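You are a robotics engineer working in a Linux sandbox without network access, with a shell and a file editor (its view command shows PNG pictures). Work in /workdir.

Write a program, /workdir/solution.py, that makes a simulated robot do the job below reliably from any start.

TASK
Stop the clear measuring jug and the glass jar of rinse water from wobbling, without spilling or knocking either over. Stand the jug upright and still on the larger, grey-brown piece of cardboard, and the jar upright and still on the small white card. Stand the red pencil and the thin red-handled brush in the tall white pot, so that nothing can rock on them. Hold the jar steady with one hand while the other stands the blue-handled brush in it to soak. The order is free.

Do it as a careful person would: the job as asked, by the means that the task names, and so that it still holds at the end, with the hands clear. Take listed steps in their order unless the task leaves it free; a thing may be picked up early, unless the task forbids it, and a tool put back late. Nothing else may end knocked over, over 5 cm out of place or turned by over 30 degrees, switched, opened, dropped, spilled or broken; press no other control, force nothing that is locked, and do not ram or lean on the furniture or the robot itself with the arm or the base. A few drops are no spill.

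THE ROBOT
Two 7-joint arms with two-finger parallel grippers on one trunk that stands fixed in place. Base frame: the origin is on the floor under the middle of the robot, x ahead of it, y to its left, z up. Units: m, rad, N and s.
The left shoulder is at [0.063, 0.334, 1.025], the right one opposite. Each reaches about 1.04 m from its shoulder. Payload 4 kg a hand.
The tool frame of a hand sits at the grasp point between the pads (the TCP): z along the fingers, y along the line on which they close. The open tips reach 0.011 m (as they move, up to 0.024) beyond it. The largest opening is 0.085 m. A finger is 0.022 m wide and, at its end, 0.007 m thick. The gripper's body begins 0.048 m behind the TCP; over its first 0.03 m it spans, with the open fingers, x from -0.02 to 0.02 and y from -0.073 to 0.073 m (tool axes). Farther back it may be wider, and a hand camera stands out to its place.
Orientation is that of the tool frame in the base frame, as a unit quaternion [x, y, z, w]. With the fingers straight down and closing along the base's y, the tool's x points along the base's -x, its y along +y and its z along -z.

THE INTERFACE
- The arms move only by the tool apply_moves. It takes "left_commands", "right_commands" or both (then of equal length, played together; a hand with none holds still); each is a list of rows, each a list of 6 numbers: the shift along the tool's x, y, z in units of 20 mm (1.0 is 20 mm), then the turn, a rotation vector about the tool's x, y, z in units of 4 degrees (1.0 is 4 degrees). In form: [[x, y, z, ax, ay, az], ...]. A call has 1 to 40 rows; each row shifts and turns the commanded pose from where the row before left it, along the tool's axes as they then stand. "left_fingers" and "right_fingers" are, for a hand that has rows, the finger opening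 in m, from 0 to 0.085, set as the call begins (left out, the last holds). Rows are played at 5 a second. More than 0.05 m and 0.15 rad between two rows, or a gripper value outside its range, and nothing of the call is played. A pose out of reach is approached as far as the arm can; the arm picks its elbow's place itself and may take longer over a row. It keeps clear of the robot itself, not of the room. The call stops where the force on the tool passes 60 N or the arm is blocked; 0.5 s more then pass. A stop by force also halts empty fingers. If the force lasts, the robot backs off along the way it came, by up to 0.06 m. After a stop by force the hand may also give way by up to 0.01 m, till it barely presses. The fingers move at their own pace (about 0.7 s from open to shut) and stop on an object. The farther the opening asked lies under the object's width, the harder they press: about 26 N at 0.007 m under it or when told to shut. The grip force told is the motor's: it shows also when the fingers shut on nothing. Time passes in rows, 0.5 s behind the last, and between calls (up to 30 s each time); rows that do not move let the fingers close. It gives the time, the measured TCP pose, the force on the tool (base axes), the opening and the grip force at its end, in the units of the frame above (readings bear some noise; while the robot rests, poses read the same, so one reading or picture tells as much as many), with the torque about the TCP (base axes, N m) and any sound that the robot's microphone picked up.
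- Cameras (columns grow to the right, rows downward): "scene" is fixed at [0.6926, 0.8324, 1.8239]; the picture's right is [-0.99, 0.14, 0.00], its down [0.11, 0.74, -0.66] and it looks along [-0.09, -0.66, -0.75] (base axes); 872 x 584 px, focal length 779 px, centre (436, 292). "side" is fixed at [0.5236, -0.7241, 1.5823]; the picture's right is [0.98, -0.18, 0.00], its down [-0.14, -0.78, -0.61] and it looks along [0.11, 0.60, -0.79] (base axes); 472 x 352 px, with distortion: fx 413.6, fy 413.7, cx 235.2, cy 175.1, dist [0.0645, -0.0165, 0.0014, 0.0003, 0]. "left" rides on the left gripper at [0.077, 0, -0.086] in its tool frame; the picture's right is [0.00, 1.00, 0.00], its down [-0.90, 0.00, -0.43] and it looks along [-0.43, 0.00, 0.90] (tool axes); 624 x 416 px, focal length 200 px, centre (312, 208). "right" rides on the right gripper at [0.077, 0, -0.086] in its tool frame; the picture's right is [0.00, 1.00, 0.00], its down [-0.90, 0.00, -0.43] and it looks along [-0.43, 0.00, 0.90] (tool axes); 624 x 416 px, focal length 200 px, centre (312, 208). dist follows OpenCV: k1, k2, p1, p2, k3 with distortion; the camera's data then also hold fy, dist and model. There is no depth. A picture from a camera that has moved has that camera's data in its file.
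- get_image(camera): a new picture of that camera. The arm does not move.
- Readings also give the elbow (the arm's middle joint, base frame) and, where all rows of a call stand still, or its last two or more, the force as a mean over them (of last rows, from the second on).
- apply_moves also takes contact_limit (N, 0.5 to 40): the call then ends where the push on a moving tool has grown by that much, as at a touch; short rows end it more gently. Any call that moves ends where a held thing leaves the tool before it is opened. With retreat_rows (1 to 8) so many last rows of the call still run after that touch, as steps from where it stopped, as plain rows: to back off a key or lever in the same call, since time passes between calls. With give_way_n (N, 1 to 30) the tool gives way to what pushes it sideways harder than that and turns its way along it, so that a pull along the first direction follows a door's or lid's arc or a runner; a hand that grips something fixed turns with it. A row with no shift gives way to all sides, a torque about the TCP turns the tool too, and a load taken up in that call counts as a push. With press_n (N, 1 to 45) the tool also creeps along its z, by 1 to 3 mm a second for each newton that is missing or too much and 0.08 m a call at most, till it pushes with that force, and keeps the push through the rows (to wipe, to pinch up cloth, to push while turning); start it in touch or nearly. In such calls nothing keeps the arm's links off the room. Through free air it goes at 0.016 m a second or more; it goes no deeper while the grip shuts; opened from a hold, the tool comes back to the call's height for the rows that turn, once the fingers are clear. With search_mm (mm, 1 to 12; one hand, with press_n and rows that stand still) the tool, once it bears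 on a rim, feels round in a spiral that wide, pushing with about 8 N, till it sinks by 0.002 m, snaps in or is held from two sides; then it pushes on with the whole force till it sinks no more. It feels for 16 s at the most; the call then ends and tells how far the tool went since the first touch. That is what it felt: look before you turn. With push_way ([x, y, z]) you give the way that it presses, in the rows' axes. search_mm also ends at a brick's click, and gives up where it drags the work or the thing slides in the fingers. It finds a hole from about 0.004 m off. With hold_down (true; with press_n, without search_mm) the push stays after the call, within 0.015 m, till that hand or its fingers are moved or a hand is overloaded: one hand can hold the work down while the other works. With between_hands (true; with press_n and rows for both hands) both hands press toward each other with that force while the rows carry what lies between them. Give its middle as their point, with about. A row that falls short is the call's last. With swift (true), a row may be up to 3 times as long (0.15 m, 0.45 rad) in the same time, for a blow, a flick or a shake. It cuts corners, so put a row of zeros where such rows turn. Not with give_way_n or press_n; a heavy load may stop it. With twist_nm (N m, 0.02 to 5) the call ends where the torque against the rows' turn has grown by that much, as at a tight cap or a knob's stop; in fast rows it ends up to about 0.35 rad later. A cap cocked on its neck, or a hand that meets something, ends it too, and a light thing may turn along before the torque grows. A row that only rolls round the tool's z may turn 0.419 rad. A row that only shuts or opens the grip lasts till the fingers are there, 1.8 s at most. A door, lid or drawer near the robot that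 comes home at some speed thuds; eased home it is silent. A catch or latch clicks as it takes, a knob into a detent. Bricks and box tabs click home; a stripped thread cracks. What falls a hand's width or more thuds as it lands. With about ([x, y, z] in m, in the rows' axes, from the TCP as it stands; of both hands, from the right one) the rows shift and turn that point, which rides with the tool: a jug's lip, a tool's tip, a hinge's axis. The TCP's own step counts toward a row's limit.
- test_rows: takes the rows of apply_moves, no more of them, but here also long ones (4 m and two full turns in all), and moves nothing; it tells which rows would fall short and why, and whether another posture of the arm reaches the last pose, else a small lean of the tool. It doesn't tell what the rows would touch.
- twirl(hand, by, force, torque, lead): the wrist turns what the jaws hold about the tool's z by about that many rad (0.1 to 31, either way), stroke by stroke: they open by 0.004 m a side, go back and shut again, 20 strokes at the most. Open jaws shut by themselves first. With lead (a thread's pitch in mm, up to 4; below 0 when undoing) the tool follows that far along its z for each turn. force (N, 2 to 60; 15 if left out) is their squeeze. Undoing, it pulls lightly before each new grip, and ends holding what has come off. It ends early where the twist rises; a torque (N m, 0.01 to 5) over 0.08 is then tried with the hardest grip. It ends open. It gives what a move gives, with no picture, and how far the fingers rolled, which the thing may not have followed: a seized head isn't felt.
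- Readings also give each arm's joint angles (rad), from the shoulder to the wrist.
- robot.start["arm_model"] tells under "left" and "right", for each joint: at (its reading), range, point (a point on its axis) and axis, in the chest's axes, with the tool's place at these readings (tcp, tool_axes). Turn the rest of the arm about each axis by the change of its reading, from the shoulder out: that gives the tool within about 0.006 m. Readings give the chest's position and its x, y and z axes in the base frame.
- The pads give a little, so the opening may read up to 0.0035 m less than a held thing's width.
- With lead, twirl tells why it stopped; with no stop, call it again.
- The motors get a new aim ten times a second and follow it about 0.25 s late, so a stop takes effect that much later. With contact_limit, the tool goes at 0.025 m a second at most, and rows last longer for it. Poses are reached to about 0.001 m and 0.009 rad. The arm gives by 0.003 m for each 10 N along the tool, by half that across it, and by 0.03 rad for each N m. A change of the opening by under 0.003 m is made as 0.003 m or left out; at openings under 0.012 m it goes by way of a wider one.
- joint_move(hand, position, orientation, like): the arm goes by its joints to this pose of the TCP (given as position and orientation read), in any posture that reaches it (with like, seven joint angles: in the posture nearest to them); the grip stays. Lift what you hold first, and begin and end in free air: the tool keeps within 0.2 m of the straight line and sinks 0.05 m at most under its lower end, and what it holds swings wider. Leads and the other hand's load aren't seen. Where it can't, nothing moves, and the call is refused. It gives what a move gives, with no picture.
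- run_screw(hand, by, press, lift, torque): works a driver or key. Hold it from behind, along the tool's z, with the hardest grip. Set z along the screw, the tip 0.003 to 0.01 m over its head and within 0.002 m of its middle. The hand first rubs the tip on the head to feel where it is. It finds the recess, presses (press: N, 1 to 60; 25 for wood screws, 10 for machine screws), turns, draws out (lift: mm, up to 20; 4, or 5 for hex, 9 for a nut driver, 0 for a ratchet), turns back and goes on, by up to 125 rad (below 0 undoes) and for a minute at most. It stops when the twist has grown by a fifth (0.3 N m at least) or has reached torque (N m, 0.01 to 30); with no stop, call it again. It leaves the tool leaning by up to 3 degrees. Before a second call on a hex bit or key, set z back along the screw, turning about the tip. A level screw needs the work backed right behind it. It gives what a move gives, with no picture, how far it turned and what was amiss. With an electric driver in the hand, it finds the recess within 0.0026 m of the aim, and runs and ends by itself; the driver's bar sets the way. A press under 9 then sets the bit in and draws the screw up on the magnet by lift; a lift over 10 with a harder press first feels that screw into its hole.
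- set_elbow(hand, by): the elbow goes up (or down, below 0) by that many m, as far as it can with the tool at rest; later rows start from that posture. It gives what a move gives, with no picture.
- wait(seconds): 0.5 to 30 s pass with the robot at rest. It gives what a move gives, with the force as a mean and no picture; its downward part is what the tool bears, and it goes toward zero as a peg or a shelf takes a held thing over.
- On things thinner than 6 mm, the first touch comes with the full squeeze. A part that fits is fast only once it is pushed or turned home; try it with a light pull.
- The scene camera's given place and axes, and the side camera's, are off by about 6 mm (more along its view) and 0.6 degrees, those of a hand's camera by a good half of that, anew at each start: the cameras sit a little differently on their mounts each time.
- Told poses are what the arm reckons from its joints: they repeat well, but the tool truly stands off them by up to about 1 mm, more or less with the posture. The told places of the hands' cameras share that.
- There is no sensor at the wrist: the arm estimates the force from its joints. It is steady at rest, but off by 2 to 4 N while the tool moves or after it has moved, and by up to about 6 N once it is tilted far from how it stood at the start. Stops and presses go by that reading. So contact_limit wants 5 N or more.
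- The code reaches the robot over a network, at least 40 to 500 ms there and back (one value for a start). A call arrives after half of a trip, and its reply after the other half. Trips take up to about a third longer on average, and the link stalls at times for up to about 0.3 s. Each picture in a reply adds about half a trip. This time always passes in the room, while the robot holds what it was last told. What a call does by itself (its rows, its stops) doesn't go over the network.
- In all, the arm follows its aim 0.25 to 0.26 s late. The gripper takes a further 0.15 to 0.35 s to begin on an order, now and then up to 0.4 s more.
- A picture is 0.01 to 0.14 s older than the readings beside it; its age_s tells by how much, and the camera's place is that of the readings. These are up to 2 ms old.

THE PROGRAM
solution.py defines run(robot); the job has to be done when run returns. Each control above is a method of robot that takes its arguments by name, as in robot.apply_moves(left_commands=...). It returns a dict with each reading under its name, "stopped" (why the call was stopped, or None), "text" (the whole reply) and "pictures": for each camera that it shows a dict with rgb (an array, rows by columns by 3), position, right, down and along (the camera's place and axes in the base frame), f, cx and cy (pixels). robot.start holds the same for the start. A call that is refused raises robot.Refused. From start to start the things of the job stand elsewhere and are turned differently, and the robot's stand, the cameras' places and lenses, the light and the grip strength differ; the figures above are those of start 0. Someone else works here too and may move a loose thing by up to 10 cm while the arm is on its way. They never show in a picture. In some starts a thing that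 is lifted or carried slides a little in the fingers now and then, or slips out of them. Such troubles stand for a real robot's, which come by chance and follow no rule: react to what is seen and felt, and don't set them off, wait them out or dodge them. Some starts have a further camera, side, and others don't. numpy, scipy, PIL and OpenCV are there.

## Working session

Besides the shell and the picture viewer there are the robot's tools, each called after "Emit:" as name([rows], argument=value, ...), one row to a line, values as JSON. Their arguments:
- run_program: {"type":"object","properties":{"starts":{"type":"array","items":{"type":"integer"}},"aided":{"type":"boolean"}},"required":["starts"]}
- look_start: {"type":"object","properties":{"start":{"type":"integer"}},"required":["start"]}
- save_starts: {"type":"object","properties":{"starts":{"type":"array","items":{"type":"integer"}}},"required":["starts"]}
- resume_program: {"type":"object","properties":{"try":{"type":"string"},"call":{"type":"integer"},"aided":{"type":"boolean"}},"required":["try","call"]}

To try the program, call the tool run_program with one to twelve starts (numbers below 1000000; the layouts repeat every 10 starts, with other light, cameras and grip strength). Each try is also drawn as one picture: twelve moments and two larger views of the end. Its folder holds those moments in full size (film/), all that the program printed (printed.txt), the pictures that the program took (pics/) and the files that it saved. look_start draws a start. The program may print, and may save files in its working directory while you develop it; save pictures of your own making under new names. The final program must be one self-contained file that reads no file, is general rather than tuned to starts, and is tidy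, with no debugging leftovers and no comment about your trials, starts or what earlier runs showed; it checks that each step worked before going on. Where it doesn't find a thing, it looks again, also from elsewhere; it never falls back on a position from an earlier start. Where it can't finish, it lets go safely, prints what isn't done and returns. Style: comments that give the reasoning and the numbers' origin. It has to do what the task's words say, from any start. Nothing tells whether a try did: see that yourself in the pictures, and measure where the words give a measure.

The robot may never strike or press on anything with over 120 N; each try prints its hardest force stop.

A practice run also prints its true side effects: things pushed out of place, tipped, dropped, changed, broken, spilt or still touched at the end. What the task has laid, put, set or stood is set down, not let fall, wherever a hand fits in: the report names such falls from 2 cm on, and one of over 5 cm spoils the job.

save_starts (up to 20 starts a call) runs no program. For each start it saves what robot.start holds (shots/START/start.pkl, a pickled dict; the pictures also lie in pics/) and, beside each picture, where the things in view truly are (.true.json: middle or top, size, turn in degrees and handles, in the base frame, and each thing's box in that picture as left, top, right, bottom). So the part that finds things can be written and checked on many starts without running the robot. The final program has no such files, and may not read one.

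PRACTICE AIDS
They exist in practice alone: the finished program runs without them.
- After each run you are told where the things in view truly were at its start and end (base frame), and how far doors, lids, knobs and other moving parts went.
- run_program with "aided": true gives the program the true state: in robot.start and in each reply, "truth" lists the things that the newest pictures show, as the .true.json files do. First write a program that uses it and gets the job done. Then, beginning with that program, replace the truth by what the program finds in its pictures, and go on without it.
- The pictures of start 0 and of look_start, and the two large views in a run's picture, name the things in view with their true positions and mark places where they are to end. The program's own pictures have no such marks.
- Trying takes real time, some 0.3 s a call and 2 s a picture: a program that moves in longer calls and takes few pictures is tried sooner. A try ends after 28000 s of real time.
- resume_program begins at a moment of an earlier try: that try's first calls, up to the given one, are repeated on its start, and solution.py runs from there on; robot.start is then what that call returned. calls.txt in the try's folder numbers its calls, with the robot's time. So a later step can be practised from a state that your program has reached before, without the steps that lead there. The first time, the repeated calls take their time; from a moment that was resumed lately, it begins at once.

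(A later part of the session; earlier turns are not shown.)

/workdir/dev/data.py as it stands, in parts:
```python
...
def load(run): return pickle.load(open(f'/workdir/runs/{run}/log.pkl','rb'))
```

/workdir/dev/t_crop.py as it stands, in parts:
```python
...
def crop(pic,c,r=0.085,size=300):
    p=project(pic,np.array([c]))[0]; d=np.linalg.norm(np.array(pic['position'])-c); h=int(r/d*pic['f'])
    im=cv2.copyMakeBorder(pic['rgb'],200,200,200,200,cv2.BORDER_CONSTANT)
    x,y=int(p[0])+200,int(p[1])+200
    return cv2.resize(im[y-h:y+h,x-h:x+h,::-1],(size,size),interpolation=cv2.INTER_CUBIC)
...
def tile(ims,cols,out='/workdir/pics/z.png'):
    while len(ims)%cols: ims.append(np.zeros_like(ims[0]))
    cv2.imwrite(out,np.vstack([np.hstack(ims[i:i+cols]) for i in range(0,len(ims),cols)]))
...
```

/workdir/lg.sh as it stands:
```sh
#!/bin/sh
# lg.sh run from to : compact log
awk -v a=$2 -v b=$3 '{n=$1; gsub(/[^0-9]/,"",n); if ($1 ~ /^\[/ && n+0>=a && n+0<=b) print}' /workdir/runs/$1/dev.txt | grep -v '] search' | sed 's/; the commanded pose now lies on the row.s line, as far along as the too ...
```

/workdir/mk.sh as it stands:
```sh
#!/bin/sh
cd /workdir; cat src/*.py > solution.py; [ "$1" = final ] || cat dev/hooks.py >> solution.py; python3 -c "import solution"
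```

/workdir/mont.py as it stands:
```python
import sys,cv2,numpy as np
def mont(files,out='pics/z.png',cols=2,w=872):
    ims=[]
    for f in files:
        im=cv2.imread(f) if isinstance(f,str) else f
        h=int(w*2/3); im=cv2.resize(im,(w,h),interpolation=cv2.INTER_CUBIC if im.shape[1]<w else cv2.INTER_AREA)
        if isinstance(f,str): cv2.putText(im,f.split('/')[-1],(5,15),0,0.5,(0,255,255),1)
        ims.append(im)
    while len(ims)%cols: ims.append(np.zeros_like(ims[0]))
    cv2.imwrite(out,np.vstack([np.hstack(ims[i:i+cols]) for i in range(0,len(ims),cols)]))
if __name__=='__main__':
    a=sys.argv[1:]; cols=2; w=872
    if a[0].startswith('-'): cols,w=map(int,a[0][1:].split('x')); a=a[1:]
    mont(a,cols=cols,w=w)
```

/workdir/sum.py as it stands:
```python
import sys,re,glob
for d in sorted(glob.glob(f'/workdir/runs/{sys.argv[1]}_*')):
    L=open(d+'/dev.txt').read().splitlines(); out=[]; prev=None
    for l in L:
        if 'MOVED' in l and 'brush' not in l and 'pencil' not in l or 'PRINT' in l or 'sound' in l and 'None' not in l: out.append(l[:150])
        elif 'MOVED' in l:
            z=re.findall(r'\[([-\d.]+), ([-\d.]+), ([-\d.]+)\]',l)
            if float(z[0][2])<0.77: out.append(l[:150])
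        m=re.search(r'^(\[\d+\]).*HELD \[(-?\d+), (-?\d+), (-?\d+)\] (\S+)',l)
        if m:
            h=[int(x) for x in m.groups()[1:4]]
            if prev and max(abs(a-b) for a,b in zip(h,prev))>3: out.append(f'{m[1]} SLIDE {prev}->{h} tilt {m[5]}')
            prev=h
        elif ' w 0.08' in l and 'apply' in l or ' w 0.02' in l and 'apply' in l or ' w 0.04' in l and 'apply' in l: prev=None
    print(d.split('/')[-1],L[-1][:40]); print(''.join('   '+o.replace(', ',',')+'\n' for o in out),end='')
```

View /workdir/pics/z.png

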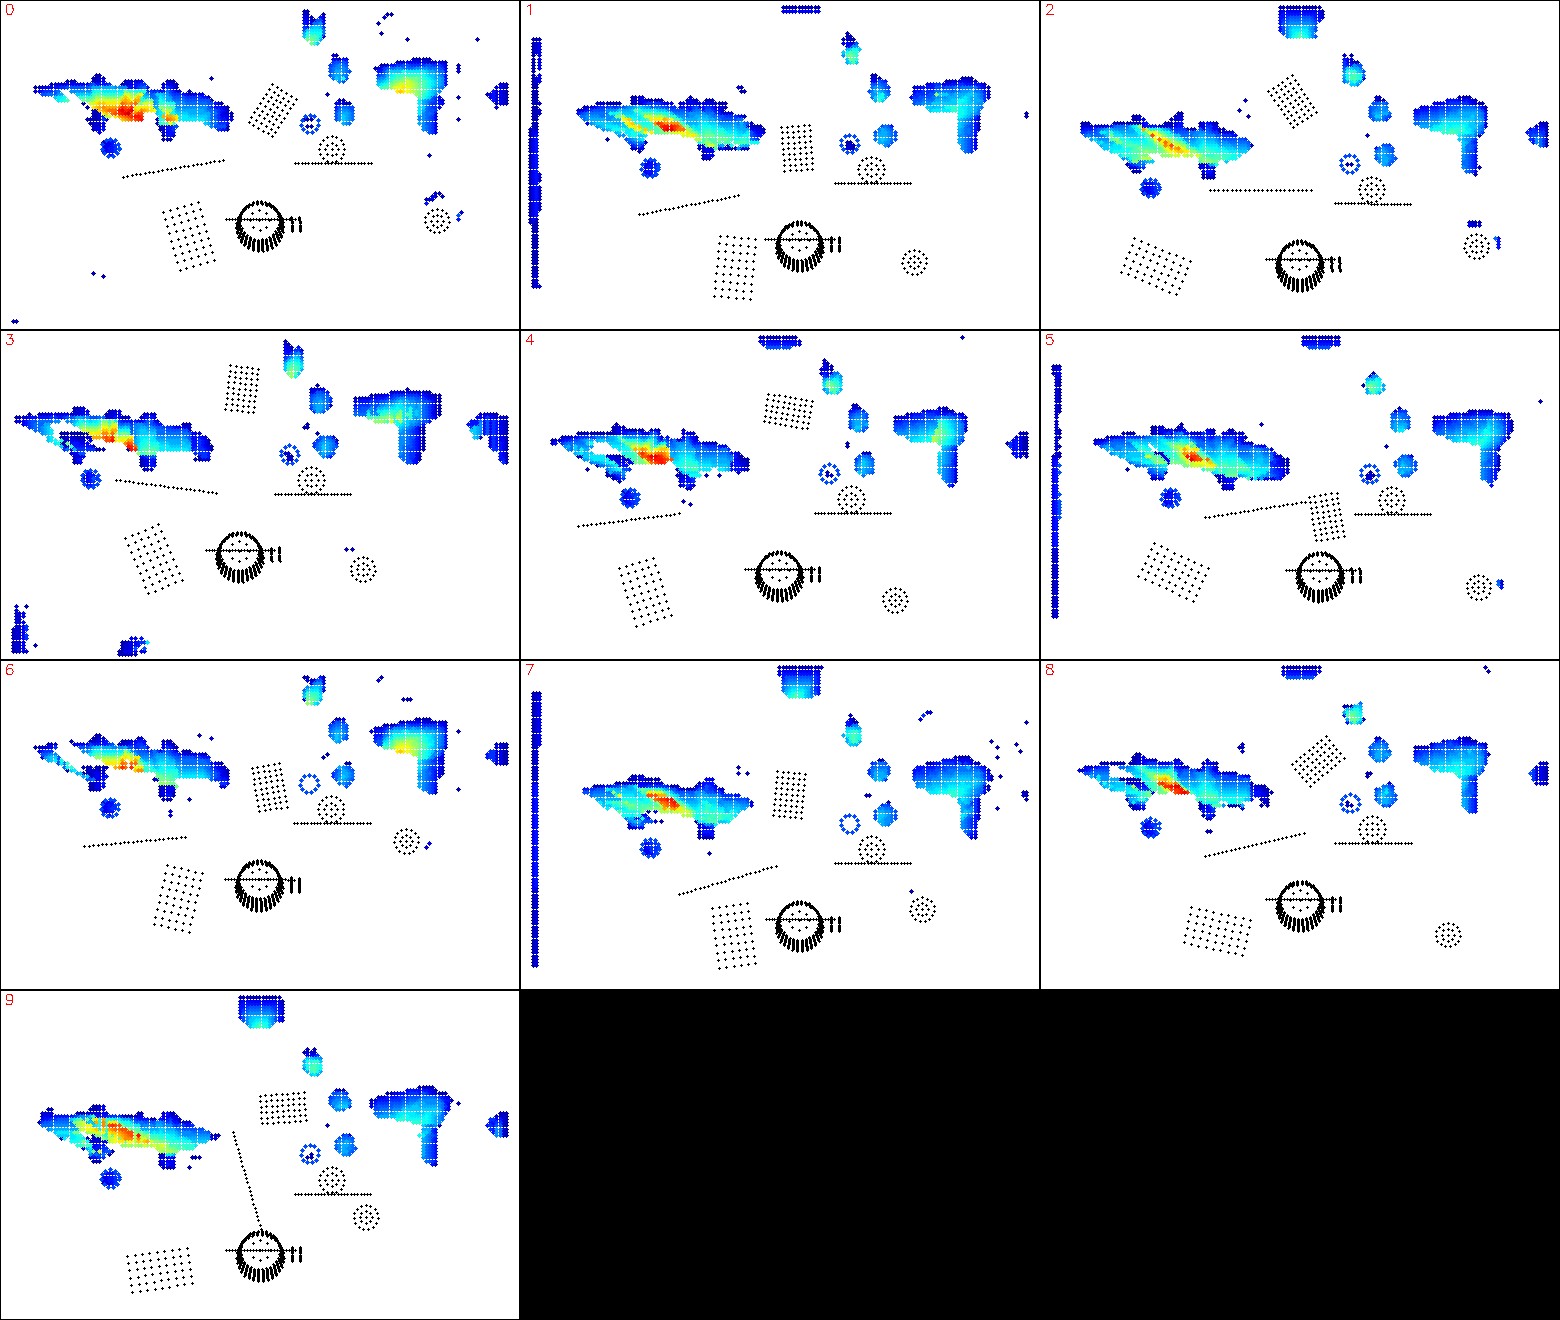

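```bash
cd /workdir/dev; (python3 fake.py -m "list(range(8,16))+[21,22,23,29,30,31]" 0 1 2 3 4 > /tmp/a.txt 2>&1 & python3 fake.py -m "list(range(8,16))+[21,22,23,29,30,31]" 5 6 7 8 9 > /tmp/b.txt 2>&1; wait); cat /tmp/a.txt /tmp/b.txt | grep -c " OK "; grep -h "FAIL\|!!\|Error" /tmp/a.txt /tmp/b.txt | cut -c1-400
```

```text
Still running in the background as job /tmp/bash_jobs.1000/7a8cb50556bd (pid 6439).
```

```bash
cat /tmp/bash_jobs.1000/7a8cb50556bd/stdout; grep -h "lay " /tmp/a.txt /tmp/b.txt | cut -c1-200 | head
```

```text
140
```

```bash
cd /workdir; ./mk.sh; awk 'length>120{print FILENAME": "FNR": "length}' src/*.py
```

```text
(no output)
```

Emit:
run_program(starts=[40,41,42,43,44,45,46,47,48,49], aided=true)

```text
start 40: the program ran to its end; ended at 623 s after 232 calls; force stops 0; side effects: none; picture: runs/016_start40/film.png
truly, at the start (base frame, m): measuring jug middle [0.539, -0.015, 0.829], turned -90.0 degrees; cardboard test panel middle [0.509, 0.177, 0.751], turned -164.0 degrees; rinse jar middle [0.725, -0.18, 0.792], turned -90.0 degrees; white name card middle [0.822, -0.031, 0.751], turned 148.0 degrees; pencil middle [0.55, 0.0, 0.754], turned -90.0 degrees; brush pot middle [0.546, -0.443, 0.812], turned 65.0 degrees; round paint brush middle [0.69, -0.184, 0.753], turned -90.0 degrees; flat paint brush middle [0.678, 0.214, 0.754], turned -81.0 degrees
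truly, at the end (base frame, m): measuring jug middle [0.509, 0.165, 0.825], turned -89.0 degrees; cardboard test panel middle [0.509, 0.177, 0.751], turned -164.0 degrees; rinse jar middle [0.821, -0.028, 0.794], turned -89.0 degrees; white name card middle [0.822, -0.031, 0.751], turned 148.0 degrees; pencil middle [0.552, -0.43, 0.839], turned 89.0 degrees; brush pot middle [0.546, -0.443, 0.812], turned 65.0 degrees; round paint brush middle [0.543, -0.425, 0.848], turned 95.0 degrees; flat paint brush middle [0.821, 0.01, 0.864], turned -92.0 degrees
truly, parts that move: gun turret turns from 0 (shut) to 70 (open) degrees: -0 at the start, -0 to -0 on the way, -0 at the end; dryer switch slides from 0 (shut) to 22 (open) mm: -0 at the start, -0 to -0 on the way, -0 at the end; glue gun trigger slides from 0 (shut) to 11 (open) mm: -0 at the start, -0 to -0 on the way, -0 at the end; hot glue stick in the gun slides from 0 (shut) to 46 (open) mm: 0 at the start, 0 to 0 on the way, 0 at the end; top desk drawer slides from 0 (shut) to 360 (open) mm: 0 at the start, 0 to 0 on the way, 0 at the end; glue gun switch slides from 0 (shut) to 12 (open) mm: 0 at the start, 0 to 0 on the way, 0 at the end

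start 41: the program ran to its end; ended at 1324 s after 483 calls; force stops 0; side effects: none; picture: runs/016_start41/film.png
truly, at the start (base frame, m): measuring jug middle [0.489, -0.065, 0.829], turned -90.0 degrees; cardboard test panel middle [0.429, 0.111, 0.751], turned 175.0 degrees; rinse jar middle [0.675, -0.23, 0.792], turned -90.0 degrees; white name card middle [0.729, -0.044, 0.751], turned 4.0 degrees; pencil middle [0.5, -0.05, 0.754], turned -90.0 degrees; brush pot middle [0.444, -0.339, 0.812], turned 29.0 degrees; round paint brush middle [0.64, -0.234, 0.753], turned -90.0 degrees; flat paint brush middle [0.586, 0.23, 0.754], turned 101.0 degrees; red flag middle [0.784, 0.262, 0.938], turned -96.0 degrees
truly, at the end (base frame, m): measuring jug middle [0.43, 0.094, 0.825], turned -93.0 degrees; cardboard test panel middle [0.429, 0.111, 0.751], turned 175.0 degrees; rinse jar middle [0.732, -0.045, 0.794], turned -82.0 degrees; white name card middle [0.729, -0.044, 0.751], turned 4.0 degrees; pencil middle [0.442, -0.355, 0.84], turned -106.0 degrees; brush pot middle [0.444, -0.339, 0.812], turned 29.0 degrees; round paint brush middle [0.444, -0.35, 0.847], turned -99.0 degrees; flat paint brush middle [0.747, -0.08, 0.865], turned 110.0 degrees; dryer switch middle [0.765, -0.466, 0.8], slid to -0.0 (shut 0.0, open 0.022); hair dryer middle [0.786, -0.423, 0.778], turned -90.0 degrees; red paint pot cap middle [0.76, -0.265, 0.798], turned -90.0 degrees; red paint pot middle [0.76, -0.265, 0.775], turned -90.0 degrees
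truly, parts that move: gun turret turns from 0 (shut) to 70 (open) degrees: -0 at the start, -0 to -0 on the way, -0 at the end; dryer switch slides from 0 (shut) to 22 (open) mm: -0 at the start, -0 to -0 on the way, -0 at the end; glue gun trigger slides from 0 (shut) to 11 (open) mm: -0 at the start, -0 to -0 on the way, -0 at the end; glue gun switch slides from 0 (shut) to 12 (open) mm: 0 at the start, 0 to 0 on the way, 0 at the end; top desk drawer slides from 0 (shut) to 360 (open) mm: 0 at the start, 0 to 0 on the way, 0 at the end
Setback: the jar slides through the fingers.
Setback: the pot is not seen as it was left.
Setback: the pot is not seen as it was left.
Setback: the left arm refuses its way: it found no way there; nothing moved.
Setback: the pot is not seen as it was left.
ne 1488, in confirm
    raise Setback(f"the {vessel.name} is not seen as it was left")
<run_path>.Setback: the pot is not seen as it was left

During handling of the above exception, another exception occurred:

Traceback (most recent call last):
  File "solution.py", line 1651, in run
    try: _run(_Rob(robot))
         ~~~~^^^^^^^^^^^^^
  File "solution.py", line 1549, in run
    job.work()
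    ~~~~~~~~^^
  File "solution.py", line 1541, in work
    print(f"Setback: {setback}.")
    ~~~~~^^^^^^^^^^^^^^^^^^^^^^^^
  File "solution.py", line 1570, in print
    if _SB[0] >= _MAXSB: raise RuntimeError('dev abort')
                         ^^^^^^^^^^^^^^^^^^^^^^^^^^^^^^^
RuntimeError: dev abort

start 42: the program ran to its end; ended at 590 s after 236 calls; force stops 0; side effects: none; picture: runs/016_start42/film.png
truly, at the start (base frame, m): measuring jug middle [0.439, -0.015, 0.829], turned -90.0 degrees; cardboard test panel middle [0.433, 0.36, 0.751], turned -112.0 degrees; rinse jar middle [0.625, -0.18, 0.792], turned -90.0 degrees; white name card middle [0.845, 0.018, 0.751], turned -146.0 degrees; pencil middle [0.45, 0.0, 0.754], turned -90.0 degrees; brush pot middle [0.483, -0.443, 0.812], turned 75.0 degrees; round paint brush middle [0.59, -0.184, 0.753], turned -90.0 degrees; flat paint brush middle [0.623, 0.095, 0.754], turned -90.0 degrees; red flag middle [0.734, 0.312, 0.938], turned -96.0 degrees; red paint pot cap middle [0.71, -0.215, 0.798], turned -90.0 degrees; empty shot glass middle [0.69, -0.125, 0.775], turned -90.0 degrees; red paint pot middle [0.71, -0.215, 0.775], turned -90.0 degrees
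truly, at the end (base frame, m): measuring jug middle [0.435, 0.346, 0.825], turned -90.0 degrees; cardboard test panel middle [0.433, 0.36, 0.751], turned -112.0 degrees; rinse jar middle [0.846, 0.019, 0.794], turned -90.0 degrees; white name card middle [0.845, 0.018, 0.751], turned -146.0 degrees; pencil middle [0.475, -0.457, 0.84], turned -118.0 degrees; brush pot middle [0.483, -0.443, 0.812], turned 75.0 degrees; round paint brush middle [0.486, -0.463, 0.848], turned -68.0 degrees; flat paint brush middle [0.883, 0.021, 0.864], turned -176.0 degrees
truly, parts that move: gun turret turns from 0 (shut) to 70 (open) degrees: -0 at the start, -0 to -0 on the way, -0 at the end; dryer switch slides from 0 (shut) to 22 (open) mm: -0 at the start, -0 to -0 on the way, -0 at the end; glue gun trigger slides from 0 (shut) to 11 (open) mm: -0 at the start, -0 to -0 on the way, -0 at the end; glue gun switch slides from 0 (shut) to 12 (open) mm: 0 at the start, 0 to 0 on the way, 0 at the end; hot glue stick in the gun slides from 0 (shut) to 46 (open) mm: 0 at the start, 0 to 0 on the way, 0 at the end

start 43: the program ran to its end; ended at 638 s after 268 calls; force stops 0; side effects: none; picture: runs/016_start43/film.png
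truly, at the start (base frame, m): measuring jug middle [0.539, 0.035, 0.829], turned -90.0 degrees; cardboard test panel middle [0.528, 0.265, 0.751], turned 23.0 degrees; rinse jar middle [0.725, -0.13, 0.792], turned -90.0 degrees; white name card middle [0.953, 0.044, 0.751], turned -6.0 degrees; pencil middle [0.55, 0.05, 0.754], turned -90.0 degrees; brush pot middle [0.502, -0.258, 0.812], turned -68.0 degrees; round paint brush middle [0.69, -0.134, 0.753], turned -90.0 degrees; flat paint brush middle [0.71, 0.237, 0.754], turned 83.0 degrees
truly, at the end (base frame, m): measuring jug middle [0.529, 0.249, 0.825], turned -88.0 degrees; cardboard test panel middle [0.528, 0.265, 0.751], turned 23.0 degrees; rinse jar middle [0.956, 0.042, 0.794], turned -91.0 degrees; white name card middle [0.953, 0.044, 0.751], turned -6.0 degrees; pencil middle [0.511, -0.249, 0.841], turned 136.0 degrees; brush pot middle [0.502, -0.258, 0.812], turned -68.0 degrees; round paint brush middle [0.503, -0.276, 0.848], turned -87.0 degrees; flat paint brush middle [0.991, 0.054, 0.864], turned -163.0 degrees
truly, parts that move: gun turret turns from 0 (shut) to 70 (open) degrees: -0 at the start, -0 to -0 on the way, -0 at the end; dryer switch slides from 0 (shut) to 22 (open) mm: -0 at the start, -0 to -0 on the way, -0 at the end; glue gun trigger slides from 0 (shut) to 11 (open) mm: -0 at the start, -0 to -0 on the way, -0 at the end; glue gun switch slides from 0 (shut) to 12 (open) mm: 0 at the start, 0 to 0 on the way, 0 at the end; top desk drawer slides from 0 (shut) to 360 (open) mm: 0 at the start, 0 to 0 on the way, 0 at the end; hot glue stick in the gun slides from 0 (shut) to 46 (open) mm: 0 at the start, 0 to 0 on the way, 0 at the end
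Setback: the left hand has missed the pencil.

start 44: the program ran to its end; ended at 619 s after 228 calls; force stops 0; side effects: none; picture: runs/016_start44/film.png
truly, at the start (base frame, m): measuring jug middle [0.489, -0.015, 0.829], turned -90.0 degrees; cardboard test panel middle [0.443, 0.335, 0.751], turned 18.0 degrees; rinse jar middle [0.675, -0.18, 0.792], turned -90.0 degrees; white name card middle [0.895, -0.022, 0.751], turned -100.0 degrees; pencil middle [0.5, 0.0, 0.754], turned -90.0 degrees; brush pot middle [0.424, -0.29, 0.812], turned -86.0 degrees; round paint brush middle [0.64, -0.184, 0.753], turned -90.0 degrees; flat paint brush middle [0.624, 0.378, 0.754], turned 97.0 degrees; red flag middle [0.784, 0.312, 0.938], turned -96.0 degrees
truly, at the end (base frame, m): measuring jug middle [0.445, 0.32, 0.825], turned -89.0 degrees; cardboard test panel middle [0.443, 0.335, 0.751], turned 18.0 degrees; rinse jar middle [0.896, -0.018, 0.794], turned -89.0 degrees; white name card middle [0.895, -0.022, 0.751], turned -100.0 degrees; pencil middle [0.424, -0.276, 0.839], turned 122.0 degrees; brush pot middle [0.424, -0.29, 0.812], turned -86.0 degrees; round paint brush middle [0.415, -0.275, 0.847], turned 120.0 degrees; flat paint brush middle [0.932, -0.017, 0.864], turned -178.0 degrees
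truly, parts that move: gun turret turns from 0 (shut) to 70 (open) degrees: -0 at the start, -0 to -0 on the way, -0 at the end; dryer switch slides from 0 (shut) to 22 (open) mm: -0 at the start, -0 to -0 on the way, -0 at the end; glue gun switch slides from 0 (shut) to 12 (open) mm: 0 at the start, 0 to 0 on the way, 0 at the end; glue gun trigger slides from 0 (shut) to 11 (open) mm: -0 at the start, -0 to -0 on the way, -0 at the end; top desk drawer slides from 0 (shut) to 360 (open) mm: 0 at the start, 0 to 0 on the way, 0 at the end

start 45: the program ran to its end; ended at 614 s after 223 calls; force stops 0; side effects: none; picture: runs/016_start45/film.png
truly, at the start (base frame, m): measuring jug middle [0.489, -0.065, 0.829], turned -90.0 degrees; cardboard test panel middle [0.494, 0.315, 0.751], turned 65.0 degrees; rinse jar middle [0.675, -0.23, 0.792], turned -90.0 degrees; white name card middle [0.633, -0.067, 0.751], turned -171.0 degrees; pencil middle [0.5, -0.05, 0.754], turned -90.0 degrees; brush pot middle [0.458, -0.448, 0.812], turned 139.0 degrees; round paint brush middle [0.64, -0.234, 0.753], turned -90.0 degrees; flat paint brush middle [0.65, 0.114, 0.754], turned 100.0 degrees
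truly, at the end (base frame, m): measuring jug middle [0.496, 0.299, 0.825], turned -88.0 degrees; cardboard test panel middle [0.494, 0.315, 0.751], turned 65.0 degrees; rinse jar middle [0.634, -0.069, 0.794], turned -88.0 degrees; white name card middle [0.633, -0.067, 0.751], turned -171.0 degrees; pencil middle [0.445, -0.442, 0.839], turned 176.0 degrees; brush pot middle [0.458, -0.448, 0.812], turned 139.0 degrees; round paint brush middle [0.454, -0.465, 0.847], turned -105.0 degrees; flat paint brush middle [0.67, -0.075, 0.864], turned 170.0 degrees
truly, parts that move: gun turret turns from 0 (shut) to 70 (open) degrees: -0 at the start, -0 to -0 on the way, -0 at the end; dryer switch slides from 0 (shut) to 22 (open) mm: -0 at the start, -0 to -0 on the way, -0 at the end; glue gun trigger slides from 0 (shut) to 11 (open) mm: -0 at the start, -0 to -0 on the way, -0 at the end

start 46: the program ran to its end; ended at 827 s after 308 calls; force stops 0; side effects: none; picture: runs/016_start46/film.png
truly, at the start (base frame, m): measuring jug middle [0.539, -0.015, 0.829], turned -90.0 degrees; cardboard test panel middle [0.501, 0.202, 0.751], turned 167.0 degrees; rinse jar middle [0.725, -0.18, 0.792], turned -90.0 degrees; white name card middle [0.78, -0.026, 0.751], turned -171.0 degrees; pencil middle [0.55, 0.0, 0.754], turned -90.0 degrees; brush pot middle [0.646, -0.369, 0.812], turned -23.0 degrees; round paint brush middle [0.69, -0.184, 0.753], turned -90.0 degrees; flat paint brush middle [0.645, 0.312, 0.754], turned 95.0 degrees
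truly, at the end (base frame, m): measuring jug middle [0.5, 0.188, 0.825], turned -90.0 degrees; cardboard test panel middle [0.501, 0.202, 0.751], turned 167.0 degrees; rinse jar middle [0.779, -0.026, 0.794], turned -95.0 degrees; white name card middle [0.78, -0.026, 0.751], turned -171.0 degrees; pencil middle [0.642, -0.384, 0.84], turned -96.0 degrees; brush pot middle [0.646, -0.369, 0.812], turned -23.0 degrees; round paint brush middle [0.643, -0.35, 0.848], turned 127.0 degrees; flat paint brush middle [0.776, 0.011, 0.863], turned -88.0 degrees
truly, parts that move: gun turret turns from 0 (shut) to 70 (open) degrees: -0 at the start, -0 to -0 on the way, -0 at the end; dryer switch slides from 0 (shut) to 22 (open) mm: -0 at the start, -0 to -0 on the way, -0 at the end; glue gun trigger slides from 0 (shut) to 11 (open) mm: -0 at the start, -0 to -0 on the way, -0 at the end; glue gun switch slides from 0 (shut) to 12 (open) mm: 0 at the start, 0 to 0 on the way, 0 at the end
Setback: the right hand has been stopped (stopped in row 8 (right hand): the held thing left the tool; the commanded pose is now the measured one).
Setback: the right hand has been stopped (stopped in row 9 (right hand): the held thing left the tool; the commanded pose is now the measured one).

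start 47: the program ran to its end; ended at 604 s after 232 calls; force stops 0; side effects: none; picture: runs/016_start47/film.png
truly, at the start (base frame, m): measuring jug middle [0.439, -0.065, 0.829], turned -90.0 degrees; cardboard test panel middle [0.409, 0.115, 0.751], turned -172.0 degrees; rinse jar middle [0.625, -0.23, 0.792], turned -90.0 degrees; white name card middle [0.762, -0.024, 0.751], turned 175.0 degrees; pencil middle [0.45, -0.05, 0.754], turned -90.0 degrees; brush pot middle [0.474, -0.358, 0.812], turned -99.0 degrees; round paint brush middle [0.59, -0.234, 0.753], turned -90.0 degrees; flat paint brush middle [0.547, 0.133, 0.754], turned 106.0 degrees; red paint pot cap middle [0.71, -0.265, 0.798], turned -90.0 degrees
truly, at the end (base frame, m): measuring jug middle [0.41, 0.103, 0.825], turned -90.0 degrees; cardboard test panel middle [0.409, 0.115, 0.751], turned -172.0 degrees; rinse jar middle [0.762, -0.022, 0.794], turned -74.0 degrees; white name card middle [0.762, -0.024, 0.751], turned 175.0 degrees; pencil middle [0.476, -0.358, 0.841], turned 33.0 degrees; brush pot middle [0.474, -0.358, 0.812], turned -99.0 degrees; round paint brush middle [0.472, -0.376, 0.848], turned -83.0 degrees; flat paint brush middle [0.792, 0.0, 0.864], turned -143.0 degrees
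truly, parts that move: gun turret turns from 0 (shut) to 70 (open) degrees: -0 at the start, -0 to -0 on the way, -0 at the end; lamp arm turns from 0 (shut) to 35 (open) degrees: 0 at the start, 0 to 0 on the way, 0 at the end; dryer switch slides from 0 (shut) to 22 (open) mm: -0 at the start, -0 to -0 on the way, -0 at the end; glue gun trigger slides from 0 (shut) to 11 (open) mm: -0 at the start, -0 to -0 on the way, -0 at the end; glue gun switch slides from 0 (shut) to 12 (open) mm: 0 at the start, 0 to 0 on the way, 0 at the end

start 48: the program ran to its end; ended at 964 s after 363 calls; force stops 0; side effects: none; picture: runs/016_start48/film.png
truly, at the start (base frame, m): measuring jug middle [0.489, -0.015, 0.829], turned -90.0 degrees; cardboard test panel middle [0.419, 0.207, 0.751], turned 76.0 degrees; rinse jar middle [0.675, -0.18, 0.792], turned -90.0 degrees; white name card middle [0.845, -0.044, 0.751], turned 129.0 degrees; pencil middle [0.5, 0.0, 0.754], turned -90.0 degrees; brush pot middle [0.41, -0.37, 0.812], turned 34.0 degrees; round paint brush middle [0.64, -0.184, 0.753], turned -90.0 degrees; flat paint brush middle [0.636, 0.117, 0.754], turned 103.0 degrees; red flag middle [0.784, 0.312, 0.938], turned -96.0 degrees
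truly, at the end (base frame, m): measuring jug middle [0.421, 0.195, 0.825], turned -85.0 degrees; cardboard test panel middle [0.419, 0.207, 0.751], turned 76.0 degrees; rinse jar middle [0.846, -0.042, 0.794], turned -90.0 degrees; white name card middle [0.845, -0.044, 0.751], turned 129.0 degrees; pencil middle [0.427, -0.377, 0.84], turned -12.0 degrees; brush pot middle [0.41, -0.37, 0.812], turned 34.0 degrees; round paint brush middle [0.402, -0.349, 0.869], turned 118.0 degrees; flat paint brush middle [0.883, -0.041, 0.864], turned -178.0 degrees
truly, parts that move: dryer switch slides from 0 (shut) to 22 (open) mm: -0 at the start, -0 to -0 on the way, -0 at the end; gun turret turns from 0 (shut) to 70 (open) degrees: -0 at the start, -0 to -0 on the way, -0 at the end; glue gun switch slides from 0 (shut) to 12 (open) mm: 0 at the start, 0 to 0 on the way, 0 at the end; glue gun trigger slides from 0 (shut) to 11 (open) mm: -0 at the start, -0 to -0 on the way, -0 at the end; top desk drawer slides from 0 (shut) to 360 (open) mm: 0 at the start, 0 to 0 on the way, 0 at the end; hot glue stick in the gun slides from 0 (shut) to 46 (open) mm: 0 at the start, 0 to 0 on the way, 0 at the end
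Setback: the right hand has been stopped (stopped in row 8 (right hand): the held thing left the tool; the commanded pose is now the measured one).
Setback: the pot is not seen as it was left.
Traceback (most recent call last):
  File "solution.py", line 1651, in run
    try: _run(_Rob(robot))
         ~~~~^^^^^^^^^^^^^
  File "solution.py", line 1549, in run
    job.work()
    ~~~~~~~~^^
  File "solution.py", line 1529, in work
    room.survey()
    ~~~~~~~~~~~^^
  File "solution.py", line 1658, in _sv
    if self.surveys >= 6 or (self.surveys >= _SB[0] + 2): raise RuntimeError('dev abort surveys')
                                                          ^^^^^^^^^^^^^^^^^^^^^^^^^^^^^^^^^^^^^^^
RuntimeError: dev abort surveys

start 49: the program ran to its end; ended at 592 s after 239 calls; force stops 0; side effects: none; picture: runs/016_start49/film.png
truly, at the start (base frame, m): measuring jug middle [0.439, -0.015, 0.829], turned -90.0 degrees; cardboard test panel middle [0.4, 0.25, 0.751], turned 98.0 degrees; rinse jar middle [0.625, -0.18, 0.792], turned -90.0 degrees; white name card middle [0.804, -0.058, 0.751], turned -86.0 degrees; pencil middle [0.45, 0.0, 0.754], turned -90.0 degrees; brush pot middle [0.532, -0.265, 0.812], turned -99.0 degrees; round paint brush middle [0.59, -0.184, 0.753], turned -90.0 degrees; flat paint brush middle [0.626, 0.033, 0.754], turned 16.0 degrees
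truly, at the end (base frame, m): measuring jug middle [0.399, 0.235, 0.825], turned -92.0 degrees; cardboard test panel middle [0.4, 0.25, 0.751], turned 98.0 degrees; rinse jar middle [0.804, -0.06, 0.794], turned -45.0 degrees; white name card middle [0.804, -0.058, 0.751], turned -86.0 degrees; pencil middle [0.536, -0.258, 0.841], turned 167.0 degrees; brush pot middle [0.532, -0.265, 0.812], turned -99.0 degrees; round paint brush middle [0.549, -0.267, 0.847], turned -8.0 degrees; flat paint brush middle [0.801, -0.097, 0.863], turned 90.0 degrees
truly, parts that move: gun turret turns from 0 (shut) to 70 (open) degrees: -0 at the start, -0 to -0 on the way, -0 at the end; dryer switch slides from 0 (shut) to 22 (open) mm: -0 at the start, -0 to -0 on the way, -0 at the end; glue gun trigger slides from 0 (shut) to 11 (open) mm: -0 at the start, -0 to -0 on the way, -0 at the end; glue gun switch slides from 0 (shut) to 12 (open) mm: 0 at the start, 0 to 0 on the way, 0 at the end; hot glue stick in the gun slides from 0 (shut) to 46 (open) mm: 0 at the start, 0 to 0 on the way, 0 at the end
```

```bash
cd /workdir; python3 sum.py 016 | cut -c1-170; grep -h "best_pose \(thin\|pencil\).*z 0.75\|PRINT" runs/016_start41/dev.txt runs/016_start48/dev.txt | cut -c1-130
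```

```text
016_start40 [232] real 1095 cpu 57
016_start41 [483] real 2241 cpu 185
   [60] SLIDE [-9,1,12]->[-24,0,36] tilt 5
   [61] PRINT Setback: the jar slides through the fingers.
   [128] PRINT Setback: the pot is not seen as it was left.
   [244] PRINT Setback: the pot is not seen as it was left.
   [306] PRINT Setback: the left arm refuses its way: it found no way there; nothing moved.
   [483] PRINT Setback: the pot is not seen as it was left.
   [483] PRINT ne 1488,in confirm
016_start42 [236] real 1032 cpu 60
016_start43 [268] real 1136 cpu 78
   [131] MOVED pencil [0.551,0.05,0.754] [0.493,0.072,0.754] -90.0 -97.0
   [134] PRINT Setback: the left hand has missed the pencil.
   [215] SLIDE [-58,0,20]->[-57,-1,37] tilt 92
016_start44 [228] real 1038 cpu 58
016_start45 [223] real 1072 cpu 63
016_start46 [308] real 1313 cpu 99
   [90] PRINT Setback: the right hand has been stopped (stopped in row 8 (right hand): the held thing left the tool; the commanded pose is now the measur
   [198] PRINT Setback: the right hand has been stopped (stopped in row 9 (right hand): the held thing left the tool; the commanded pose is now the measu
016_start47 [232] real 1067 cpu 59
016_start48 [363] real 1507 cpu 115
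   [97] PRINT Setback: the right hand has been stopped (stopped in row 8 (right hand): the held thing left the tool; the commanded pose is now the measur
   [245] PRINT Setback: the pot is not seen as it was left.
   [363] PRINT Traceback (most recent call last):
016_start49 [239] real 1095 cpu 65
[61] PRINT Setback: the jar slides through the fingers.
[118] best_pose pencil [34, 35] 0.07 [-0.3, 0.17, 0.94] z 0.757 err [-7.0, 3.8, -3.7] tilt 90
[122] best_pose pencil [34, 35, 36] 0.24 [0.06, 0.05, 1.0] z 0.757 err [6.9, -21.9, 1.3] tilt 90
[128] best_pose pencil [34, 35, 36, 37] 0.28 [0.02, 0.35, 0.94] z 0.757 err [-5.3, 7.0, -4.0] tilt 90
[128] PRINT Setback: the pot is not seen as it was left.
[159] best_pose pencil [46, 47] 0.03 [-0.18, -0.3, 0.94] z 0.757 err [-3.9, -6.6, -4.0] tilt 90
[164] best_pose pencil [46, 47, 48] 0.28 [0.0, 0.02, 1.0] z 0.757 err [-7.0, -21.7, 1.6] tilt 90
[169] best_pose pencil [46, 47, 48, 49] 0.33 [0.05, 0.04, 1.0] z 0.757 err [7.5, -21.6, 1.4] tilt 90
[234] best_pose thin brush [62, 63] 0.30 [0.13, -0.31, 0.94] z 0.757 err [-6.0, -3.1, -1.4] tilt 101
[239] best_pose thin brush [62, 63, 64] 0.36 [0.03, -0.04, 1.0] z 0.757 err [-4.0, -11.7, 4.0] tilt 101
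[244] best_pose thin brush [62, 63, 64, 65] 0.36 [0.03, -0.05, 1.0] z 0.757 err [-4.1, -10.8, 3.9] tilt 101
[244] PRINT Setback: the pot is not seen as it was left.
[272] best_pose thin brush [74, 75] 0.35 [0.13, -0.31, 0.94] z 0.757 err [-5.6, -3.1, -1.3] tilt 101
[277] best_pose thin brush [74, 75, 76] 0.35 [0.13, -0.31, 0.94] z 0.757 err [-5.6, -3.1, -1.3] tilt 101
[282] best_pose thin brush [74, 75, 76, 77] 0.35 [0.13, -0.31, 0.94] z 0.757 err [-5.6, -3.1, -1.3] tilt 101
[291] best_pose pencil [78, 79] 0.83 [-0.0, -0.23, 0.97] z 0.757 err [-0.4, 1.5, 0.3] tilt 79
[306] PRINT Setback: the left arm refuses its way: it found no way there; nothing moved.
[340] best_pose thin brush [89, 90] 0.30 [0.13, -0.3, 0.94] z 0.757 err [-6.0, -2.8, -1.3] tilt 101
[344] best_pose thin brush [89, 90, 91] 0.31 [-0.04, -0.11, 0.99] z 0.757 err [2.3, -10.1, 3.5] tilt 101
[350] best_pose thin brush [89, 90, 91, 92] 0.35 [-0.01, -0.12, 0.99] z 0.757 err [0.1, -9.6, 3.4] tilt 101
[360] best_pose pencil [93, 94] 0.84 [0.02, -0.25, 0.97] z 0.757 err [-1.7, 2.9, -0.2] tilt 79
[440] best_pose thin brush [111, 112] 0.32 [0.05, -0.28, 0.96] z 0.757 err [-2.0, -3.0, 0.2] tilt 101
[445] best_pose thin brush [111, 112, 113] 0.42 [0.03, -0.06, 1.0] z 0.757 err [-4.3, -9.1, 3.8] tilt 101
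[457] best_pose pencil [114, 115] 0.81 [-0.01, -0.27, 0.96] z 0.757 err [-0.1, 4.8, -0.5] tilt 79
[473] best_pose thin brush [118, 119] 0.30 [0.12, -0.3, 0.94] z 0.757 err [-5.2, -2.9, -1.1] tilt 101
[473] best_pose pencil [118, 119] 0.86 [0.01, -0.25, 0.97] z 0.757 err [-1.3, 2.7, -0.1] tilt 79
[478] best_pose thin brush [118, 119, 120] 0.38 [0.03, -0.04, 1.0] z 0.757 err [-4.7, -11.2, 4.0] tilt 101
[478] best_pose pencil [118, 119, 120] 0.86 [0.0, -0.25, 0.97] z 0.757 err [-1.2, 2.6, -0.1] tilt 79
[483] best_pose thin brush [118, 119, 120, 121] 0.37 [0.02, -0.02, 1.0] z 0.757 err [-4.2, -11.5, 4.0] tilt 101
[483] best_pose pencil [118, 119, 120, 121] 0.86 [0.01, -0.25, 0.97] z 0.757 err [-1.2, 2.8, -0.1] tilt 79
[483] PRINT Setback: the pot is not seen as it was left.
[483] PRINT ne 1488, in confirm
[97] PRINT Setback: the right hand has been stopped (stopped in row 8 (right hand): the held thing left the tool; the commanded po
[155] best_pose pencil [45, 46] 0.09 [-0.07, -0.35, 0.93] z 0.755 err [-6.8, -1.3, -5.3] tilt 90
[159] best_pose pencil [45, 46, 47] 0.52 [-0.04, -0.01, 1.0] z 0.755 err [14.0, 21.1, 0.4] tilt 90
[236] best_pose thin brush [57, 58] 0.27 [0.03, 0.1, 1.0] z 0.755 err [-3.3, -2.6, -19.5] tilt 78
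[236] best_pose pencil [57, 58] 0.83 [0.17, -0.1, 0.98] z 0.755 err [-0.2, 4.9, -0.2] tilt 90
[240] best_pose thin brush [57, 58, 59] 0.27 [0.01, 0.1, 0.99] z 0.755 err [1.1, -2.4, -19.6] tilt 78
[240] best_pose pencil [57, 58, 59] 0.85 [0.14, -0.09, 0.99] z 0.755 err [1.8, 4.6, 0.2] tilt 90
[245] best_pose thin brush [57, 58, 59, 60] 0.27 [0.05, 0.09, 1.0] z 0.755 err [-4.3, -2.7, -19.5] tilt 78
[245] best_pose pencil [57, 58, 59, 60] 0.84 [0.2, 0.09, 0.98] z 0.755 err [-4.4, -7.2, -0.6] tilt 90
[245] PRINT Setback: the pot is not seen as it was left.
[283] best_pose thin brush [71, 72] 0.28 [0.02, 0.13, 0.99] z 0.755 err [-2.6, -4.2, -19.9] tilt 78
[288] best_pose thin brush [71, 72, 73] 0.28 [0.03, 0.07, 1.0] z 0.755 err [0.7, -0.7, -19.3] tilt 78
[293] best_pose thin brush [71, 72, 73, 74] 0.28 [0.03, 0.07, 1.0] z 0.755 err [0.7, -0.7, -19.3] tilt 78
[304] best_pose pencil [75, 76] 0.86 [0.13, -0.08, 0.99] z 0.755 err [2.0, 4.2, 0.4] tilt 90
[340] best_pose thin brush [87, 88] 0.25 [0.04, 0.09, 1.0] z 0.755 err [-3.5, -2.5, -19.5] tilt 78
[345] best_pose thin brush [87, 88, 89] 0.25 [0.03, 0.07, 1.0] z 0.755 err [-3.2, -1.9, -19.3] tilt 78
[350] best_pose thin brush [87, 88, 89, 90] 0.29 [0.07, 0.03, 1.0] z 0.755 err [-2.0, 0.1, -19.3] tilt 78
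[361] best_pose pencil [91, 92] 0.85 [0.13, -0.1, 0.99] z 0.755 err [1.4, 5.8, 0.3] tilt 90
[363] PRINT Traceback (most recent call last):
```

```bash
cd /workdir/dev; cat > t_c2.py <<'E'
from t_crop import *
ims=[]
for run,c,idx in (('016_start41',[.444,-.339,.895],(34,35,36,37,62,63,64,65,118,119)),('016_start48',[.41,-.37,.895],(45,46,47,55,56,57,58,59,60,72))):
    D=load(run)
    for i in idx:
        im=crop(D['log'][i]['pic'],np.array(c),size=280); cv2.putText(im,str(i),(4,14),0,.5,(0,0,255),1); ims.append(im)
tile(ims,5)
E
python3 t_c2.py; cd ..; ./lg.sh 016_start48 205 228 150 | grep -v "choose"; ./lg.sh 016_start41 298 308 150 | grep -v "choose.* 96 \|choose.* 144 \|choose.* 5 "| tail -12
```

```text
[205] apply r t=526  644,-230,838 F 1,1,-1 w 0.0259 
[206] apply r t=529 lim 643,-231,783 F 1,1,-1 w 0.0259 
[207] apply r t=532 lim 644,-231,773 F 0,-0,0 w 0.0256 TOUCH
[208] apply r t=533  644,-231,774 F 1,-1,-1 w 0.0259 
[209] apply r t=536  644,-231,774 F 1,-1,-1 w 0.005 
[210] apply r t=538  644,-231,839 F 2,0,-1 w 0.005  HELD [-47,-1,21] 1 0.815
[211] joint r t=542  553,-242,884 F 1,-0,-1 w 0.005 q -2,8,-2,13,-3,13,-8  HELD [-47,-1,22] 31 0.839
[212] joint r t=545  474,-265,1023 F 2,-0,2 w 0.005 q -7,8,-7,14,-4,15,-2  HELD [-47,0,22] 54 0.984
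[213] joint r t=548  444,-318,996 F 3,-1,-2 w 0.005 q -12,11,-11,16,-3,14,8  HELD [-46,0,22] 73 0.941
[214] joint r t=552  406,-392,1062 F 2,-2,1 w 0.005 q -16,15,-15,18,-1,11,16  HELD [-46,0,22] 90 0.922
[215] joint l t=555  558,257,1083 F 1,-2,-0 w 0.085 q 1,2,-2,16,2,10,1 
[216] joint l t=558  334,-238,1077 F 1,-2,0 w 0.085 q 7,4,-7,16,7,6,-6 
[217] view 55 left
[217] best_pose thin brush [55] 0.87 [0.0,0.0,1.0] z 0.919 err [0.1,2.6,-1.3] tilt 90
[217] spot pot True [0.412,-0.37,0.749,0.0] err [1.8,0.0] tilt 0
[218] apply r t=560  405,-393,1062 F 2,-2,1 w 0.005  HELD [-46,0,22] 90 0.921
[219] MOVED pencil [0.413,-0.374,0.841] [0.419,-0.379,0.841] -69.0 -42.0
[219] apply r t=563 lim 406,-393,1002 F 2,-0,-0 w 0.005  HELD [-46,0,22] 90 0.861
[220] MOVED pencil [0.419,-0.379,0.841] [0.425,-0.379,0.84] -42.0 -24.0
[220] apply r t=566 lim 405,-393,934 F 2,-1,-1 w 0.005  HELD [-46,0,22] 90 0.793
[221] view 56 left
[221] spot pot True [0.412,-0.369,0.749,0.0] err [2.3,0.8] tilt 0
[222] MOVED pencil [0.425,-0.379,0.84] [0.42,-0.374,0.841] -24.0 -9.0
[222] apply r t=570 lim 405,-392,918 F 2,-2,2 w 0.005 TOUCH HELD [-47,0,22] 90 0.778
[223] MOVED pencil [0.42,-0.374,0.841] [0.427,-0.377,0.84] -9.0 -12.0
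[223] apply r t=572  406,-393,917 F 2,-2,0 w 0.0259 
[224] apply r t=574  390,-452,918 F 2,-1,-2 w 0.0259 
[225] apply r t=577  391,-452,918 F 2,-1,-2 w 0.0853 
[226] joint l t=580  559,257,1084 F -0,-2,-1 w 0.085 q 1,2,-2,16,3,10,1 
[227] joint l t=583  360,560,1140 F 1,-2,-1 w 0.085 q -5,0,3,16,-2,14,8 
[228] joint r t=586  360,-488,920 F 1,-1,-0 w 0.0853 q -11,7,-5,16,-1,15,13 
[298] apply l t=801 lim 602,149,785 F 1,-0,1 w 0.026 
[299] apply l t=805 lim 602,149,774 F -0,-1,2 w 0.026 TOUCH
[300] apply l t=806  602,149,775 F 0,0,1 w 0.026 
[301] apply l t=808  602,149,775 F 0,0,1 w 0.0057 
[302] apply l t=811  602,150,840 F 1,0,-0 w 0.0052  HELD [-85,0,23] 0 0.813
[303] joint l t=816  614,100,1019 F -0,-2,-2 w 0.0052 q -4,10,-9,11,-1,13,12  HELD [-85,0,23] 48 0.849
[305] joint l t=818  683,14,1050 F -1,-1,-2 w 0.0052 q -4,12,-12,11,-2,10,14  HELD [-85,1,22] 75 0.84
[306] PRINT Setback: the left arm refuses its way: it found no way there; nothing moved.
[306] choose left 189 0.1s (0.59,'az',-120,'pitch',90,[0.6,0.9,-0.4,1.1,0.3,1.2,1.1])
[307] joint l t=822  552,-93,940 F 1,-0,-1 w 0.0052 q 1,10,-8,10,0,12,12  HELD [-87,1,23] 38 0.792
[308] joint l t=824  508,-96,845 F -0,-1,2 w 0.0052 q 6,9,-4,11,3,12,11  HELD [-86,0,23] 1 0.817
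```

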